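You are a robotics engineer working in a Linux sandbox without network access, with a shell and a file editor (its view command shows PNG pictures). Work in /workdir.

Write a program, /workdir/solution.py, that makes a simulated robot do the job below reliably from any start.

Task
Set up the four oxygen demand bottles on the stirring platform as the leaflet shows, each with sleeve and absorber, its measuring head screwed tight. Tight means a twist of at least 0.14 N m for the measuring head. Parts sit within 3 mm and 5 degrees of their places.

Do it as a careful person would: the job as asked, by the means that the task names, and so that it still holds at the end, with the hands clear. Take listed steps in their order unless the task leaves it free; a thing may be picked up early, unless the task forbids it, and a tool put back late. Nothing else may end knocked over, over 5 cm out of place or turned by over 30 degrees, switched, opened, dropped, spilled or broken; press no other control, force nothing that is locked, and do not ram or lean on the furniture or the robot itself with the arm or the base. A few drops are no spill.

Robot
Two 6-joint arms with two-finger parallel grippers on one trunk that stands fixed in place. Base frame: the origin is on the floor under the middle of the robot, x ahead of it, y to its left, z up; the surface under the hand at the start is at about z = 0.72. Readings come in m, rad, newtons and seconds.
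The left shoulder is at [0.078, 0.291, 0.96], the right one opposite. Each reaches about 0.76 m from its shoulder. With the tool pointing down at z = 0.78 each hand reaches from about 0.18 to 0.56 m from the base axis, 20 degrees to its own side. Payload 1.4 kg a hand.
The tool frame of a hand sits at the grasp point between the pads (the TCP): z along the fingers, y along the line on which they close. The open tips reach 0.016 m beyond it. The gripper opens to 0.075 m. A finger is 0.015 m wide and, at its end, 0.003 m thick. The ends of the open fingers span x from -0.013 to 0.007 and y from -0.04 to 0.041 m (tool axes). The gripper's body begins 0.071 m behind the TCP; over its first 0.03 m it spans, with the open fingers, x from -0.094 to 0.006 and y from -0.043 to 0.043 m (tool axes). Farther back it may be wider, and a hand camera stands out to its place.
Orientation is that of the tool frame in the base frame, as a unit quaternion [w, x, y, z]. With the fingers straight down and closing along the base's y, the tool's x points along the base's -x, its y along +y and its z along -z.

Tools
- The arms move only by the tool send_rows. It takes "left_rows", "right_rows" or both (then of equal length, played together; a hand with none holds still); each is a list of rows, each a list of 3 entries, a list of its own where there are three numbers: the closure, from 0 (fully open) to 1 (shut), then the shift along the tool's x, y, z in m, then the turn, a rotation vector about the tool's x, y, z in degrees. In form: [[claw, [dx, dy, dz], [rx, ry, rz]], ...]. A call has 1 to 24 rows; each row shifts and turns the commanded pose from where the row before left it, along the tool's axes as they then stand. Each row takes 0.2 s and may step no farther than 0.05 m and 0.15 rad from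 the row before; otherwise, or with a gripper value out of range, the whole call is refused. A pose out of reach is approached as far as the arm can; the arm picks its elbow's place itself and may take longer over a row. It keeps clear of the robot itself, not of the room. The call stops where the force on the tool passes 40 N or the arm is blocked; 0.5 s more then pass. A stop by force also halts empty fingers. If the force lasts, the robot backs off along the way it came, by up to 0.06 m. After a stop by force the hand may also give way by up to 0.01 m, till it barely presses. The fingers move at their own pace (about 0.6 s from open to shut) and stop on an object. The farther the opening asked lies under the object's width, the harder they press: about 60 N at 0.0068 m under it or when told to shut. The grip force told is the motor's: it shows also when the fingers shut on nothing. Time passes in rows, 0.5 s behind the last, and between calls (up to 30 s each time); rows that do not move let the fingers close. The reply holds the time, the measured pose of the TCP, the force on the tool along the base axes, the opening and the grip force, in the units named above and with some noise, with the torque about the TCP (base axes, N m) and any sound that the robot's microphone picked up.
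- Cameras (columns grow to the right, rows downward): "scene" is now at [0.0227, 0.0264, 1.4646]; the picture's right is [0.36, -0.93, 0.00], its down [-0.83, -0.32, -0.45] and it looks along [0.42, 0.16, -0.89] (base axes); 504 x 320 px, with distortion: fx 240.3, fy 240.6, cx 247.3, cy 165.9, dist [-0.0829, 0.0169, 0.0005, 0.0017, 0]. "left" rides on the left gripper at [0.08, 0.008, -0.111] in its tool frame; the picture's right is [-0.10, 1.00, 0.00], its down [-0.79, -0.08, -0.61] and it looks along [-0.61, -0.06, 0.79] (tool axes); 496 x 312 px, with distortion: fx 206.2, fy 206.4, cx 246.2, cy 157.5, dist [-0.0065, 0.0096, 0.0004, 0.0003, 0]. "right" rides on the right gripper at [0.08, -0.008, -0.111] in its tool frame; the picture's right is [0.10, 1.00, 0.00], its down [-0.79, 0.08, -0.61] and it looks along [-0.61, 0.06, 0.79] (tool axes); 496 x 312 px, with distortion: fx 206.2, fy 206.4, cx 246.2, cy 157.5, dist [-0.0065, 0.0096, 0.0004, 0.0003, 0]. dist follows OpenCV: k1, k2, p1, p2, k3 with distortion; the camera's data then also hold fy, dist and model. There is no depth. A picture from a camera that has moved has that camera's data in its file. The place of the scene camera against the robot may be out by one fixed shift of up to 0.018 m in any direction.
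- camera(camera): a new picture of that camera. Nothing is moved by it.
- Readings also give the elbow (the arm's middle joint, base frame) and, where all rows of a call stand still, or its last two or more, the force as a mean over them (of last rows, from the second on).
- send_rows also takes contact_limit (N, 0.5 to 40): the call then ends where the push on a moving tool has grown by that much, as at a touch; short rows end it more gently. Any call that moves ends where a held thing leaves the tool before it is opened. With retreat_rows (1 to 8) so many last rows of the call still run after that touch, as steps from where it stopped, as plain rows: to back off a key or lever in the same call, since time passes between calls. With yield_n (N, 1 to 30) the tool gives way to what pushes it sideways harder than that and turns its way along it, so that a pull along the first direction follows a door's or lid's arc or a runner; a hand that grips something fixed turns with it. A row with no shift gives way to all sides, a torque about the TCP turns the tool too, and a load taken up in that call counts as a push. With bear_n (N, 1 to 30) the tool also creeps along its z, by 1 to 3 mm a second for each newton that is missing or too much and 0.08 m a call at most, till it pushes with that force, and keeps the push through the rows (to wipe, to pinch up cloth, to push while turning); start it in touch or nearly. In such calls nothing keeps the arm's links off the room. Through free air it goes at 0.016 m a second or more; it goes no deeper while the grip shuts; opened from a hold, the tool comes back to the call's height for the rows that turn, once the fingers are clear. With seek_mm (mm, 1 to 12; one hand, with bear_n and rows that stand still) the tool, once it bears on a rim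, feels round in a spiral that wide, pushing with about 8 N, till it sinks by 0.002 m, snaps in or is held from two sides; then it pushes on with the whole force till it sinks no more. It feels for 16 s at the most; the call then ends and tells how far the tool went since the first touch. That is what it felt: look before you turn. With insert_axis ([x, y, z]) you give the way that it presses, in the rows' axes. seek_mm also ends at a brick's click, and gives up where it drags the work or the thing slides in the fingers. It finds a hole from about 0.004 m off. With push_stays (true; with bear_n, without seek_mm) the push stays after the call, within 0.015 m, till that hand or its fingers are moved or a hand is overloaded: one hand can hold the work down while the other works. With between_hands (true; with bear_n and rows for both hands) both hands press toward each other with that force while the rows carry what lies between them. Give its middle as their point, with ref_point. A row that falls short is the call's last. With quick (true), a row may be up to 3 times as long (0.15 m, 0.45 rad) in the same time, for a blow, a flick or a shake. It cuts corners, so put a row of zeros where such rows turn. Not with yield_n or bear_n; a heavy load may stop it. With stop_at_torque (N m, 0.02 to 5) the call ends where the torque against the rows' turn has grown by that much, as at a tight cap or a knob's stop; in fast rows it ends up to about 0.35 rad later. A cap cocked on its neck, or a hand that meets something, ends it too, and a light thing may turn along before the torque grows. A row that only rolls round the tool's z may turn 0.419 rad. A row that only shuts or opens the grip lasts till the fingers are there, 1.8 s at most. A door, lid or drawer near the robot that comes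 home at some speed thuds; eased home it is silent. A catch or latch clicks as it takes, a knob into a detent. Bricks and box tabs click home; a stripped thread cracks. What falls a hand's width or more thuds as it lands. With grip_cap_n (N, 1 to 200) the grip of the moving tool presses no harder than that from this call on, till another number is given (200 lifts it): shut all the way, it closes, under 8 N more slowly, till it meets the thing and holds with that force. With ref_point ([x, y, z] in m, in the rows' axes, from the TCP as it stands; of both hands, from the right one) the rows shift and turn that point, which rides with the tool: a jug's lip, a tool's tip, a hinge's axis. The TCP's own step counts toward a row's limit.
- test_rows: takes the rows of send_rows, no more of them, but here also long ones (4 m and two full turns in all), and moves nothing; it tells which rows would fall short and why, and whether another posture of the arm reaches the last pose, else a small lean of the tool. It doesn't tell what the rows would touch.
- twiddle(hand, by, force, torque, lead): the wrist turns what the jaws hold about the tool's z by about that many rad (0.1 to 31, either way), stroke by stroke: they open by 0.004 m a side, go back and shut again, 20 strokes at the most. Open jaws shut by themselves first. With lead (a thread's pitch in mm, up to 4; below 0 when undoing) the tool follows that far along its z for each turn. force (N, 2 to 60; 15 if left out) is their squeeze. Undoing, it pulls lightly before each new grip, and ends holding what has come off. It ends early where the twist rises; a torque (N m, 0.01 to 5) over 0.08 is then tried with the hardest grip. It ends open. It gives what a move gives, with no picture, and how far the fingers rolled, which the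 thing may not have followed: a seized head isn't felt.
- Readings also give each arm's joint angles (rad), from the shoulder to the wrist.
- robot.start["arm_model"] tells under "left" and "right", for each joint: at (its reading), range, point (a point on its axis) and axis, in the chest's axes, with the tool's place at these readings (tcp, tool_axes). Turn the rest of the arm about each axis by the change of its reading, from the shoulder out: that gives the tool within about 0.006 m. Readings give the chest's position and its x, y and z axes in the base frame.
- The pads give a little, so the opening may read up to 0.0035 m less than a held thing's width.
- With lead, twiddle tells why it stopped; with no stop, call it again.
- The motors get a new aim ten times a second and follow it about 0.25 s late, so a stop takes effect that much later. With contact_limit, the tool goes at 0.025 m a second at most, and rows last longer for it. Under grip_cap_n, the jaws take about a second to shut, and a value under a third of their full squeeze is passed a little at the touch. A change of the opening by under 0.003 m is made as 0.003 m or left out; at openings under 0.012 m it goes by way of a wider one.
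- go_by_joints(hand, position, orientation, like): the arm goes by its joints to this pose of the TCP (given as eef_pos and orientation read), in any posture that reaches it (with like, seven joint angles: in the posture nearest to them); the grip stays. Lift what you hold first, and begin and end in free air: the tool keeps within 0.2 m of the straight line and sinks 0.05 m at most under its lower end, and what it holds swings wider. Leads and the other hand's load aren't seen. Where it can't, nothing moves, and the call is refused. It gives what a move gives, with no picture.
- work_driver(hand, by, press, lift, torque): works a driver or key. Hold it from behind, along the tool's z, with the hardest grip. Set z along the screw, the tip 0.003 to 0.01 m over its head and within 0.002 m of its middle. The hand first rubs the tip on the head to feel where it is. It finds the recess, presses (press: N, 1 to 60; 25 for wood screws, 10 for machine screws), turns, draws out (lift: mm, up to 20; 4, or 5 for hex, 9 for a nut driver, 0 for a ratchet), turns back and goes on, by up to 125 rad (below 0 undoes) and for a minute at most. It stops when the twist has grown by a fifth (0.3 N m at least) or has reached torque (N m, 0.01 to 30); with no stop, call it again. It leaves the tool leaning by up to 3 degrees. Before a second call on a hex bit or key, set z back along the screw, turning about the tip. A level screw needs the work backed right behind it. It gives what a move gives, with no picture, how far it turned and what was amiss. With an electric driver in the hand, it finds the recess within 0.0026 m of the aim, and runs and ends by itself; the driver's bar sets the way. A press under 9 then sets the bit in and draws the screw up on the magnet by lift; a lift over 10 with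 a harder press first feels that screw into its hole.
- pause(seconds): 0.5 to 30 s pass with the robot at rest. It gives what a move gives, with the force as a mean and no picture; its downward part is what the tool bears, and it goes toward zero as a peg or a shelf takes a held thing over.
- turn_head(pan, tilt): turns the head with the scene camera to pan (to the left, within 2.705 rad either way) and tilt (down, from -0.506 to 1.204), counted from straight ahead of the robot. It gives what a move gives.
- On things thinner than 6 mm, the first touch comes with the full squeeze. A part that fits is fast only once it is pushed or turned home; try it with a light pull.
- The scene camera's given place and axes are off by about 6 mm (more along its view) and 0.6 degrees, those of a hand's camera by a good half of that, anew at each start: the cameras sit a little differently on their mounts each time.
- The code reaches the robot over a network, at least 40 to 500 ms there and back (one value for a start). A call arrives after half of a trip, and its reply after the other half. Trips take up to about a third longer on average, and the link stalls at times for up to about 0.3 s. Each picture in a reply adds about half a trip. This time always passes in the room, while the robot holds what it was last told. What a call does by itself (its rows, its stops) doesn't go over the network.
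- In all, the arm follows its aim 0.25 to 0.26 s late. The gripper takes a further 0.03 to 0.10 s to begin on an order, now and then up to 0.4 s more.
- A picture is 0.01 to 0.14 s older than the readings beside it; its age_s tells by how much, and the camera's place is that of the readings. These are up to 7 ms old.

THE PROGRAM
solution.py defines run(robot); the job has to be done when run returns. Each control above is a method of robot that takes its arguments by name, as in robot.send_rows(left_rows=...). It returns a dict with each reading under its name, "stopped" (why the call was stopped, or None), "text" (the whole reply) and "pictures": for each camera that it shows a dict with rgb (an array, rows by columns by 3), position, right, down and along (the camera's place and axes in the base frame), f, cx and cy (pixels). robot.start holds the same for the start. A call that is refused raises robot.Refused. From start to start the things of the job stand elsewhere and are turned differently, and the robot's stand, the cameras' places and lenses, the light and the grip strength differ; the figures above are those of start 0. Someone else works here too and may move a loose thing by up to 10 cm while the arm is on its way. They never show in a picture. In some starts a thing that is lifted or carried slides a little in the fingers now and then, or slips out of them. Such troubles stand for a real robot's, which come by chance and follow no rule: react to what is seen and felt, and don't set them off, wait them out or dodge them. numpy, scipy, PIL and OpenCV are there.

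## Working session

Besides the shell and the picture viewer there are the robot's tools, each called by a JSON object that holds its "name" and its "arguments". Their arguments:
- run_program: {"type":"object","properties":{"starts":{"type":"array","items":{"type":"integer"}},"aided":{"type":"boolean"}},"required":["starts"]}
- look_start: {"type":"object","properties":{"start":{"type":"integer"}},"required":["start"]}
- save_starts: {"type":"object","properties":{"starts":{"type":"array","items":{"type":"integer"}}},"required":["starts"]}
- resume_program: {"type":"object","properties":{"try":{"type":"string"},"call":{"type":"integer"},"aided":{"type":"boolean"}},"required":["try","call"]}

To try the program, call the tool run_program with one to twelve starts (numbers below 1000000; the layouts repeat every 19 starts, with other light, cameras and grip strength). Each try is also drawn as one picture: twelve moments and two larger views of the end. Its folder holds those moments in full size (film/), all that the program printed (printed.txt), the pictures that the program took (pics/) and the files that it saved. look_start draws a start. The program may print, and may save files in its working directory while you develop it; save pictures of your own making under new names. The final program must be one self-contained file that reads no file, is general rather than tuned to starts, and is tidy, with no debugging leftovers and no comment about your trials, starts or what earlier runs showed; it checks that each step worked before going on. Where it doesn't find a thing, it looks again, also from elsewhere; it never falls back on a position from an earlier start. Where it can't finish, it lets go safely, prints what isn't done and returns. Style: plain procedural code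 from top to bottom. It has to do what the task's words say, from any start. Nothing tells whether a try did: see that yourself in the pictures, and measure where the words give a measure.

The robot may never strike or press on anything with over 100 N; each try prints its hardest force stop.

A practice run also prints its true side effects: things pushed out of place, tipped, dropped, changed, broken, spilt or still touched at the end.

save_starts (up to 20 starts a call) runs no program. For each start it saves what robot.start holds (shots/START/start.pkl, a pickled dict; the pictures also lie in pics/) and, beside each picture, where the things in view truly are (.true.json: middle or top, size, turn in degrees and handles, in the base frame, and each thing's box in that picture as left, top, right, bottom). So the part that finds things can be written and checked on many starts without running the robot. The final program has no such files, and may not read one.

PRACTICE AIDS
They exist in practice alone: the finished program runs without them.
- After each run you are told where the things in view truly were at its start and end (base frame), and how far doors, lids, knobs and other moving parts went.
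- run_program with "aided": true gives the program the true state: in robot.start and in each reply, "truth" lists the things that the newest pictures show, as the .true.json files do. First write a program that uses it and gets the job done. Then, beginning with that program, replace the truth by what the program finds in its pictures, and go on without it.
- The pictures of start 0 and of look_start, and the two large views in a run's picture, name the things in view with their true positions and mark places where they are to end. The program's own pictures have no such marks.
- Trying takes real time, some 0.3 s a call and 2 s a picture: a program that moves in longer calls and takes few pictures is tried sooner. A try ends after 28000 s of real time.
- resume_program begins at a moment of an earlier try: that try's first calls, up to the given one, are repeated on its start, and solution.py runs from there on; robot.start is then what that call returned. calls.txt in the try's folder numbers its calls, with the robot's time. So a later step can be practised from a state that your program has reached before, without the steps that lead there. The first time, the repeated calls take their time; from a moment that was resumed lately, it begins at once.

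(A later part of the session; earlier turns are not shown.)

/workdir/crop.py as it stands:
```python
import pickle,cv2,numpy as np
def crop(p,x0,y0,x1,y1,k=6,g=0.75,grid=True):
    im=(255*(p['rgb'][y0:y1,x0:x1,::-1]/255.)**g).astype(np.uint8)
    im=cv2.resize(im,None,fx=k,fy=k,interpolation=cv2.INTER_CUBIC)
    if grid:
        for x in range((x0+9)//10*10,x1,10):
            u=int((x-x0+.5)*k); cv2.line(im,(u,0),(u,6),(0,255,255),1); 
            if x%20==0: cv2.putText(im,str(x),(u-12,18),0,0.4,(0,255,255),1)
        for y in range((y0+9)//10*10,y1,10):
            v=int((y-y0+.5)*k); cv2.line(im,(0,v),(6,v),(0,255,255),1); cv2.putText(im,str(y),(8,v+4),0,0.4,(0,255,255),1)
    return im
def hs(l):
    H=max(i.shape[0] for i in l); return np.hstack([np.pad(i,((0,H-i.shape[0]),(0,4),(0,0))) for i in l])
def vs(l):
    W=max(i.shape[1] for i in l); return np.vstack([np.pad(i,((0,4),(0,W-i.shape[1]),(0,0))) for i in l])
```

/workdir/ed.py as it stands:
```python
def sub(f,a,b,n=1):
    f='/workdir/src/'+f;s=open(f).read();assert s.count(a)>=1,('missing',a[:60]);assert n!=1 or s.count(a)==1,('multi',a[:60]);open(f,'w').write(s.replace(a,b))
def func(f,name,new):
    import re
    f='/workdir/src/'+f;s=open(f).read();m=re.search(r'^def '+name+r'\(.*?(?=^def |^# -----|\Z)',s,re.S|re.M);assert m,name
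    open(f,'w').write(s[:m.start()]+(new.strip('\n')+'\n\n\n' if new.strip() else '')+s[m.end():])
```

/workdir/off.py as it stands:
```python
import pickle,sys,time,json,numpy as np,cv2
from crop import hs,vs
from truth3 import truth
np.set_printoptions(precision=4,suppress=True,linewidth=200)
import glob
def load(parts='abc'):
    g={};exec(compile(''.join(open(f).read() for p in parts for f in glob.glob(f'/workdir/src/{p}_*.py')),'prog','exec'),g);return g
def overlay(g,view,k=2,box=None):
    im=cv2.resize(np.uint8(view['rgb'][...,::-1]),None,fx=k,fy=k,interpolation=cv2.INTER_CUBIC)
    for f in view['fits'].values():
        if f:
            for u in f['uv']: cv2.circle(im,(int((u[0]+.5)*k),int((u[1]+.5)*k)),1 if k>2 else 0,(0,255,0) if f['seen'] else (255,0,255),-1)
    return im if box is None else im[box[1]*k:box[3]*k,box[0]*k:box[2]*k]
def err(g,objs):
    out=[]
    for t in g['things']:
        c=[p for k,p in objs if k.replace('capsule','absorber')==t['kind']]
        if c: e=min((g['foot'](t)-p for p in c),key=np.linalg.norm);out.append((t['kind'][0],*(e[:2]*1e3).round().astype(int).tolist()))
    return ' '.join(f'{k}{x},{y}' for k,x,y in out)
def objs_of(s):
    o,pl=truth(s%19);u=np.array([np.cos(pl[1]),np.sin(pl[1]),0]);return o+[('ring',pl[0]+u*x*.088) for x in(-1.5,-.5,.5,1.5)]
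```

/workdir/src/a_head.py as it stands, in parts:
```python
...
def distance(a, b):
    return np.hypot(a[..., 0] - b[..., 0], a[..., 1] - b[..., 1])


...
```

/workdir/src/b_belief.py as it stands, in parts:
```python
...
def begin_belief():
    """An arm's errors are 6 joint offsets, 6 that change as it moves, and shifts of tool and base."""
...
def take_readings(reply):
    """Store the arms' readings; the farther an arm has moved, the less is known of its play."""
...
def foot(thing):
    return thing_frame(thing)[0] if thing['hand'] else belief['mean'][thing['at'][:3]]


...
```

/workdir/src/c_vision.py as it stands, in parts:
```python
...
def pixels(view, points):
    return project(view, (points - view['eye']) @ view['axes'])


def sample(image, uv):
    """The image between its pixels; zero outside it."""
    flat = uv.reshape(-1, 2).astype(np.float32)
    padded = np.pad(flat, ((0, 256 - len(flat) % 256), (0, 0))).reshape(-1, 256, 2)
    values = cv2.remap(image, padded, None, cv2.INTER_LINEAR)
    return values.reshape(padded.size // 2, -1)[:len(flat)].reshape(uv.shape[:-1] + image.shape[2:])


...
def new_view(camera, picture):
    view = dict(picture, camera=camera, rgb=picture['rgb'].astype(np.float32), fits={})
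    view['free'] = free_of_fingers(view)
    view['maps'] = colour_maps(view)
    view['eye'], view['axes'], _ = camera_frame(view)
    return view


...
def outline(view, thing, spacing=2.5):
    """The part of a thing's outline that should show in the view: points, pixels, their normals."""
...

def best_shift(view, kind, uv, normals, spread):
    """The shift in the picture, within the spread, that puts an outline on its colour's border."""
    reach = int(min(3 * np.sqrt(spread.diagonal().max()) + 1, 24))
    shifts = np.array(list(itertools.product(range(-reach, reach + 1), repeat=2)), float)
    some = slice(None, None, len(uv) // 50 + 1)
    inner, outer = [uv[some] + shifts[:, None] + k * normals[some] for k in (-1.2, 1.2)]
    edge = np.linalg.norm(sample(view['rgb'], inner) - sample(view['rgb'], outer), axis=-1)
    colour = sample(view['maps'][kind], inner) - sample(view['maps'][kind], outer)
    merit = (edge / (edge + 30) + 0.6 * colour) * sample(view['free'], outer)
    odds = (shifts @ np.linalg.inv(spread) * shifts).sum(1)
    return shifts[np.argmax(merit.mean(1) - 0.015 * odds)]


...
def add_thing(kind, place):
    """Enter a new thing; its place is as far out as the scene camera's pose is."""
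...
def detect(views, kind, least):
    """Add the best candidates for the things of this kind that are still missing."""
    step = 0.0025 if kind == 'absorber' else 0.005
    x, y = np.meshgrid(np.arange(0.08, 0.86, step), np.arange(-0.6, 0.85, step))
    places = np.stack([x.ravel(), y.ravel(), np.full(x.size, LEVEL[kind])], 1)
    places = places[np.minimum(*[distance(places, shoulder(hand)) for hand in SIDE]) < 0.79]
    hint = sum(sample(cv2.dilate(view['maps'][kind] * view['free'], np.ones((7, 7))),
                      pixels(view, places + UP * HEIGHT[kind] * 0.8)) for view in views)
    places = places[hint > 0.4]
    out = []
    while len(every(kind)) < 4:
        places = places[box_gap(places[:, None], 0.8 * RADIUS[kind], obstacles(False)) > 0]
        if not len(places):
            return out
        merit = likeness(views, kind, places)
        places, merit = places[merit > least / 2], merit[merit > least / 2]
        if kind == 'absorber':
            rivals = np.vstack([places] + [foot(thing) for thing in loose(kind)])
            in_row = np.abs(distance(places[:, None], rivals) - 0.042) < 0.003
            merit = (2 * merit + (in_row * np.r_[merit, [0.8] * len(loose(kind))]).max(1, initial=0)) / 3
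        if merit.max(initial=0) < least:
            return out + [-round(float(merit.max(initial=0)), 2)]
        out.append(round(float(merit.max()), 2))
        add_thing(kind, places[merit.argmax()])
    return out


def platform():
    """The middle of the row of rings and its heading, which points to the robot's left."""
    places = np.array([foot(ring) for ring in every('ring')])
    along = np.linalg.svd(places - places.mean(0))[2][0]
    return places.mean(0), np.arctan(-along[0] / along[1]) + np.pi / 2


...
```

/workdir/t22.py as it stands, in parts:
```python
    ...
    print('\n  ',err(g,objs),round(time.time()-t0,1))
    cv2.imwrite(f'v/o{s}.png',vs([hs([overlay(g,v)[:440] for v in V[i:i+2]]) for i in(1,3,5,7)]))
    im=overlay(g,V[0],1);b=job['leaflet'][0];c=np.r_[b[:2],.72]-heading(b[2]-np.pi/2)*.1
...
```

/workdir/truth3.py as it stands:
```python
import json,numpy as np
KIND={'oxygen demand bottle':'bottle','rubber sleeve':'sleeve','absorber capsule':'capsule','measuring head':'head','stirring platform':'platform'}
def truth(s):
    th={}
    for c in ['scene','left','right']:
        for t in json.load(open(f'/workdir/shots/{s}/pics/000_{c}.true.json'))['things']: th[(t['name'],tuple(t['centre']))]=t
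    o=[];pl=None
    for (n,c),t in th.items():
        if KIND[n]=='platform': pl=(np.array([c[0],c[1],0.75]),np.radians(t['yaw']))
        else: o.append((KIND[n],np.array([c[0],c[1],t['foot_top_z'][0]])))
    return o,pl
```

View /workdir/v/a.png

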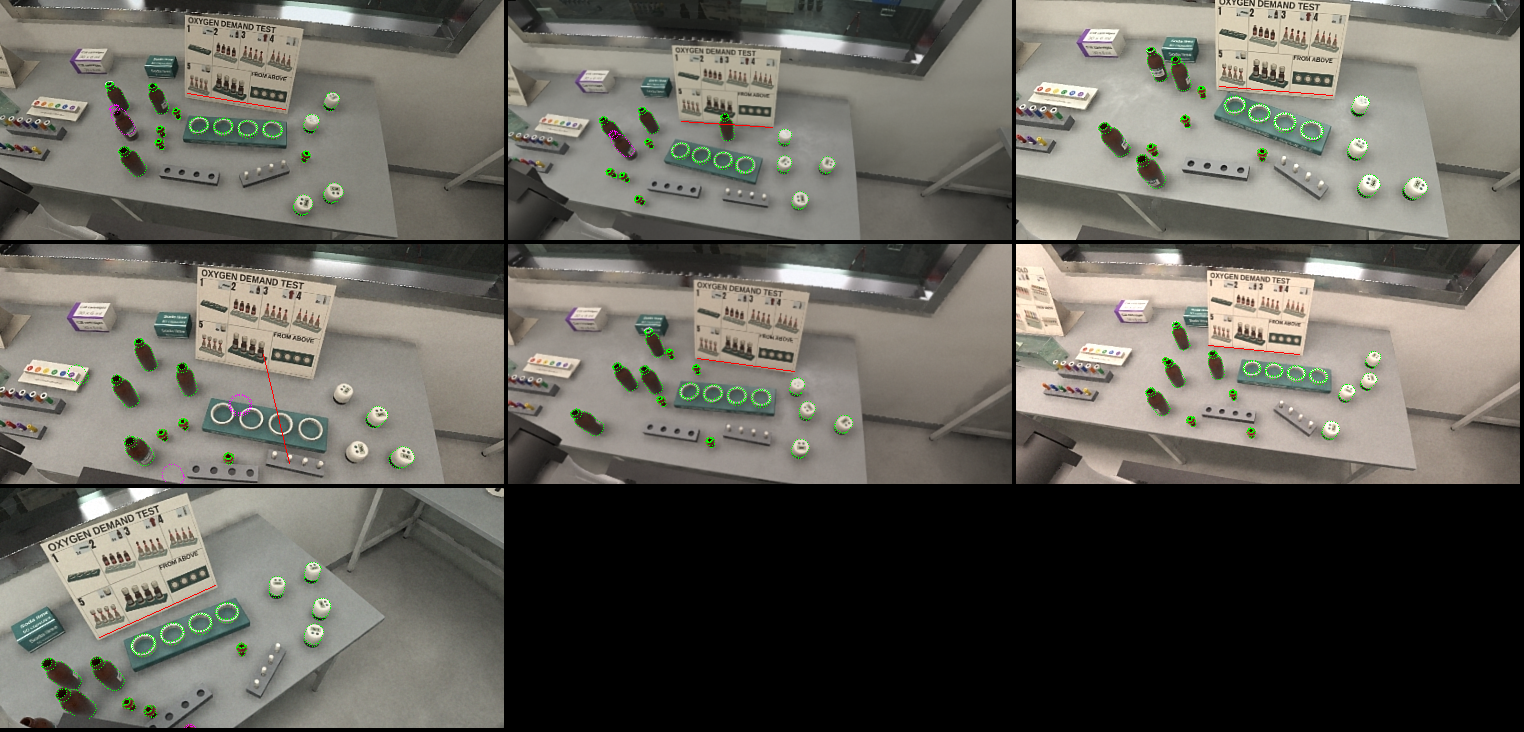

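```bash
cd /workdir && python3 - <<'E'
from ed import *
func('c_vision.py','best_shift','''
def border_merit(view, kind, uv, normals):
    """How well each of several outlines lies on edges and on the border of its kind's colour."""
    inner, outer = uv - 1.2 * normals, uv + 1.2 * normals
    edge = np.linalg.norm(sample(view['rgb'], inner) - sample(view['rgb'], outer), axis=-1)
    colour = sample(view['maps'][kind], inner) - sample(view['maps'][kind], outer)
    return ((edge / (edge + 30) + 0.6 * colour) * sample(view['free'], outer)).mean(-1)


def best_shift(view, kind, uv, normals, spread):
    """The shift in the picture, within the spread, at which an outline fits best."""
    reach = int(min(3 * np.sqrt(spread.diagonal().max()) + 1, 24))
    shifts = np.array(list(itertools.product(range(-reach, reach + 1), repeat=2)), float)
    some = slice(None, None, len(uv) // 50 + 1)
    merit = border_merit(view, kind, uv[some] + shifts[:, None], normals[some])
    return shifts[np.argmax(merit - 0.015 * (shifts @ np.linalg.inv(spread) * shifts).sum(1))]
''')
sub('c_vision.py',"np.ones((7, 7))),","np.ones((21, 21))),")
sub('c_vision.py',"places = places[hint > 0.4]","places = places[hint > 0.6]")
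sub('c_vision.py',"""        add_thing(kind, places[merit.argmax()])
""","""        add_thing(kind, places[merit.argmax()])
        near = distance(places, foot(things[-1])) < 2.2 * RADIUS[kind]
        moves = places[near] - foot(things[-1])
        shapes = [(view, outline(view, things[-1])) for view in views]
        borders = [border_merit(view, kind, pixels(view, shape[0] + moves[:, None]), shape[2])
                   for view, shape in shapes if shape]
        merit = merit[near] + 2 * sum(borders) / max(len(borders), 1)
        belief['mean'][things[-1]['at'][:3]] += moves[merit.argmax()]
""")
sub('c_vision.py',"""    return places.mean(0), np.arctan(-along[0] / along[1]) + np.pi / 2""","""    return places.mean(0), np.arctan2(along[1], along[0]) % np.pi""")
E
sed -i "s/    cv2.imwrite(f'v\/o{s}.png'/    for h in SIDE: x=belief['mean'][arms[h]['at']];print('  ',np.degrees(x[:6]).round(1),(x[12:]*1e3).round(1),end='')\n    print((belief['mean'][:6]*1e3).round())\n&/" t22.py; python3 t22.py 190 191 192 194 195 199 208
```

```text
190  ring [0.73, 0.68, 0.57, 0.49] leaflet 0.66  head [0.77, 0.73, 0.73, 0.58]  sleeve [0.67, 0.65, 0.62, 0.61]  bottle [0.71, 0.64, 0.61, 0.59]
   l:rRrsssbbbb l:rrrrhhssssbbbb l:rrrrhhhssssb l:rrrrhhhhsssb r:rRrrhhhhss r:RRrrh!hhhssbb r:rrrrhhsssbbbb r:rrrrhhsssbb
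   absorber [0.82, 0.81, 0.79, 0.77]
   r4,7 r4,6 r4,5 r5,4 h6,3 h3,1 h2,3 h-119,81 s5,3 s2,9 s3,8 s4,8 b1,9 b4,10 b2,11 b1,9 a3,5 a4,5 a4,4 a5,4 3.6
   [ 0.1  0.4 -0.5  1.5  1.7 -2.6] [ 1.   0.4 -1.6  2.9  2.   3.5]   [ 0.3  0.4 -0.5  0.2  1.4  0.3] [ 1.2 -0.2 -1.   1.6  2.4  3.4][ -7.  -7. -14.   2.   2.   1.]
191  ring [0.69, 0.64, 0.63, 0.59] leaflet 0.68  head [0.76, 0.74, 0.7, 0.63]  sleeve [0.56, 0.52, 0.49, 0.48]  bottle [0.71, 0.66, 0.63, 0.57]
   l:rrrssssbbbb l:rrrrh!hhhsbbB l:rrrrhhhhbb l:rrrrhhhhbb r:rrrhhhhb r:rrrhhhHsssb r:rrrrhhhhsbbbB r:rRrrhhhhssssbbbb
   absorber [0.81, 0.76, 0.69, 0.69]
   r-4,4 r-5,5 r-5,5 r-4,3 h-141,-63 h-4,3 h-4,2 h-4,3 s-7,6 s-6,8 s-6,9 s-4,8 b-4,5 b-4,7 b-5,8 b-6,7 a-5,2 a-3,3 a-4,3 a-4,4 3.1
   [-0.1  0.1 -0.1  2.9 -0.1  3.6] [ 1.5  1.5 -1.6  5.8  5.2  1.3]   [-0.5  0.1 -0.1  1.6 -1.6  0. ] [ 1.4  0.5 -0.5  0.8 -1.5  1.3][-4. -7.  3.  3. -3.  4.]
192  ring [0.69, 0.56, 0.46, 0.4] leaflet 0.65  head [0.78, 0.77, 0.75, 0.72]  sleeve [0.68, 0.67, 0.63, 0.62]  bottle [0.7, 0.67, 0.63, 0.49]
   l:rrsssbbb l:rrrhhhsssbbbb l:rrrrhHhssssbb l:rrrrhHhhsssbb r:Rrrrhhhhsssb r:Rrrrhhhsssbbbb r:Rrrrhhhsssbbb r:Rrrrhhssssbbb
   absorber [0.82, 0.8, 0.74, 0.67]
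   r-4,11 r-5,11 r-5,10 r-4,10 h-5,8 h-4,10 h7,-125 h-4,9 s-6,10 s-6,13 s-7,13 s-7,13 b-6,14 b-9,13 b-8,12 b-7,14 a-6,9 a-7,9 a-8,8 a-6,10 3.9
   [-0.4  0.3 -0.1  3.6  0.6 -2.2] [ 0.   3.1 -0.7  4.9  4.9  1.3]   [-0.2  0.5 -0.5  0.2 -0.8  5.1] [ 2.2  0.8 -0.8 -6.8  2.1  2.7][ -1.  -1. -16.  -3.  -2.   5.]
194  ring [0.76, 0.75, 0.74, 0.74] leaflet 0.75  head [0.77, 0.77, 0.75, 0.73]  sleeve [0.75, 0.7, 0.7, 0.69]  bottle [0.76, 0.76, 0.74, 0.73]
   l:rbbb l:rrrrhhHhssssbbb l:rrrrhhhsbb l:rrrrHhhbb r:rrrrhhhhb r:rrrrhhsssbb r:rrrrhhssbbbB r:rrrrhsssbbb
   absorber [0.84, 0.84, 0.8, 0.76]
   r1,1 r0,3 r1,2 r1,2 h-3,131 h0,0 h-1,-1 h1,0 s-2,2 s0,4 s1,4 s1,5 b2,5 b4,4 b3,4 b0,5 a0,-3 a1,1 a2,1 a0,0 4.0
   [-0.1  0.4 -0.5  0.9  0.2  1.4] [ 2.1  1.1 -1.3  2.2  3.   3.5]   [ 0.2  0.3 -0.4 -0.8  2.5  0.1] [ 1.8  1.6 -1.9 -5.1  3.8  2.8][ 3.  6. -5. -0.  3. -1.]
195  ring [0.67, 0.67, 0.55, 0.44] leaflet 0.65  head [0.75, 0.74, 0.74, 0.64]  sleeve [0.57, 0.55, 0.5, 0.46]  bottle [0.72, 0.71, 0.66, 0.62]
   l:rrrssbbbb l:rrrrhhhssssBbb l:rrrrhhhhssb l:rrrrhhhssb r:Rrrhhhhs r:rrrhhhhssssbb r:rrrrhhhssssbbb r:rRrrhhhssssbbbb
   absorber [0.74, 0.69, 0.68, 0.64]
   r9,3 r8,4 r10,3 r10,2 h-24,-129 h10,0 h11,0 h11,0 s7,1 s7,4 s8,5 s9,4 b6,6 b6,5 b4,5 b7,5 a7,0 a8,1 a8,1 a9,2 2.6
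   [-0.4  0.  -0.4 -1.1 -0.3  0.5] [ 2.9  1.4 -2.   2.9 -0.2  1.7]   [ 0.1 -0.1 -0.5 -4.7  0.6  0.6] [  1.5   0.6  -0.6 -10.4  -1.1   3. ][ 7. -2.  3. -3.  2.  4.]
199  ring [0.64, 0.63, 0.61, 0.57] leaflet 0.79  head [0.77, 0.77, 0.75, 0.74]  sleeve [0.61, 0.61, 0.56, 0.42]  bottle [0.73, 0.68, 0.68, 0.67]
   l:rsssbbb l:rrrhhhssssbbbb l:rrrrhhhhsSbbb l:rrrrhhhhsssbbb r:rrrrhhhhssbb r:Rrrrh!hhhsssbb r:rrrrhh!hhs!s!sbb!b r:Rrr!rh!hhhsssSbbb
   absorber [0.91, 0.9, 0.86, 0.8]
   r3,1 r2,1 r3,-1 r4,0 h4,-2 h0,-2 h-69,88 h3,-3 s0,4 s0,0 s1,2 s1,3 b2,2 b0,4 b1,3 b2,3 a4,-1 a4,-2 a4,1 a5,0 3.5
   [-0.2  0.2 -0.1 -0.9  0.  -1. ] [ 0.8  2.3 -3.1 -4.  -1.   1.4]   [-0.2  0.5 -0.1  0.6  1.   1.2] [ 1.8  0.1 -2.8  2.9 -1.3  3.9][ 1.  7. -1. -4. -2. -4.]
208  ring [0.68, 0.62, 0.61, 0.52] leaflet 0.84  head [0.78, 0.76, 0.76, 0.76]  sleeve [0.72, 0.69, 0.66, 0.66]  bottle [0.75, 0.71, 0.75, -0.31]
   l:rrrrbbb l:rrrrHhhs l:rrrrhHhhs l:rrrhHhhs r:rrhhHhs! r:rrrhhhssssbbb r:rRrrhhhS!S!sB! r:rRrrhhhhsssbbb
   bottle [0.32]   absorber [0.77, 0.77, 0.77, 0.75]
   r-2,5 r-1,9 r-2,6 r-2,7 h-4,-1 h-5,0 h-3,1 h84,-115 s-6,7 s-6,6 s-5,1 s-6,5 b-5,8 b-6,10 b-5,10 b-1,24 a-4,0 a-5,1 a-4,1 a-5,1 3.1
   [-0.4  0.1 -0.2  1.  -0.7 -3.1] [ 2.7  4.2 -4.3  0.1  2.3  2.1]   [ 0.   0.1 -0.2  0.3 -1.7  2.6] [ 0.1 -0.9 -1.7 -3.8 -5.9  1.9][ -9.  -6. -16.  -0.  -5.  -7.]
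```

```bash
cd /workdir && python3 - <<'E'
from off import *
g=load();globals().update({k:v for k,v in g.items() if k[0]!='_'})
for s in (199,208):
    D=pickle.load(open(f'runs/019_start{s}/data.pkl','rb'));begin_belief()
    for p in D['pics'][2:]:
        take_readings(p['read']);v=new_view(p['cam'],p);R=np.array([p['right'],p['down'],p['along']]).T
        print(((v['eye']-p['position'])*1e3).round(2),np.degrees(Rotation.from_matrix(R@v['axes'].T).as_rotvec()).round(2),p['age_s'],end=' | ')
    print()
E
```

```text
[ 1.08 -0.9  -0.45] [ 0.   -0.01  0.02] 0.044 | [ 1.12 -0.99 -0.37] [ 0.02  0.03 -0.01] 0.025 | [ 0.95 -1.03 -0.44] [-0.02 -0.01 -0.03] 0.049 | [ 1.13 -1.28 -0.06] [-0.01  0.01  0.02] 0.041 | [1.06 0.98 0.46] [-0.05 -0.   -0.  ] 0.044 | [0.83 0.9  0.49] [ 0.04  0.03 -0.02] 0.026 | [0.75 1.02 0.56] [0.04 0.03 0.04] 0.04 | [0.57 0.99 0.75] [-0.02  0.05 -0.01] 0.042 | 
[-0.95  0.89 -0.22] [-0.19 -0.04 -0.08] 0.031 | [-0.67  0.47 -0.32] [-0.1  -0.06 -0.06] 0.036 | [-0.75  0.83 -0.08] [-0.11 -0.03  0.01] 0.023 | [-0.66  0.57 -0.22] [-0.16 -0.05 -0.05] 0.049 | [-0.45 -0.28  0.6 ] [-0.14 -0.08  0.03] 0.026 | [-0.8  -0.5   0.32] [-0.11 -0.09 -0.01] 0.035 | [-0.58 -0.64  0.51] [-0.11  0.02  0.  ] 0.036 | [-0.55 -0.77  0.78] [-0.12 -0.02 -0.02] 0.042 | 
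```

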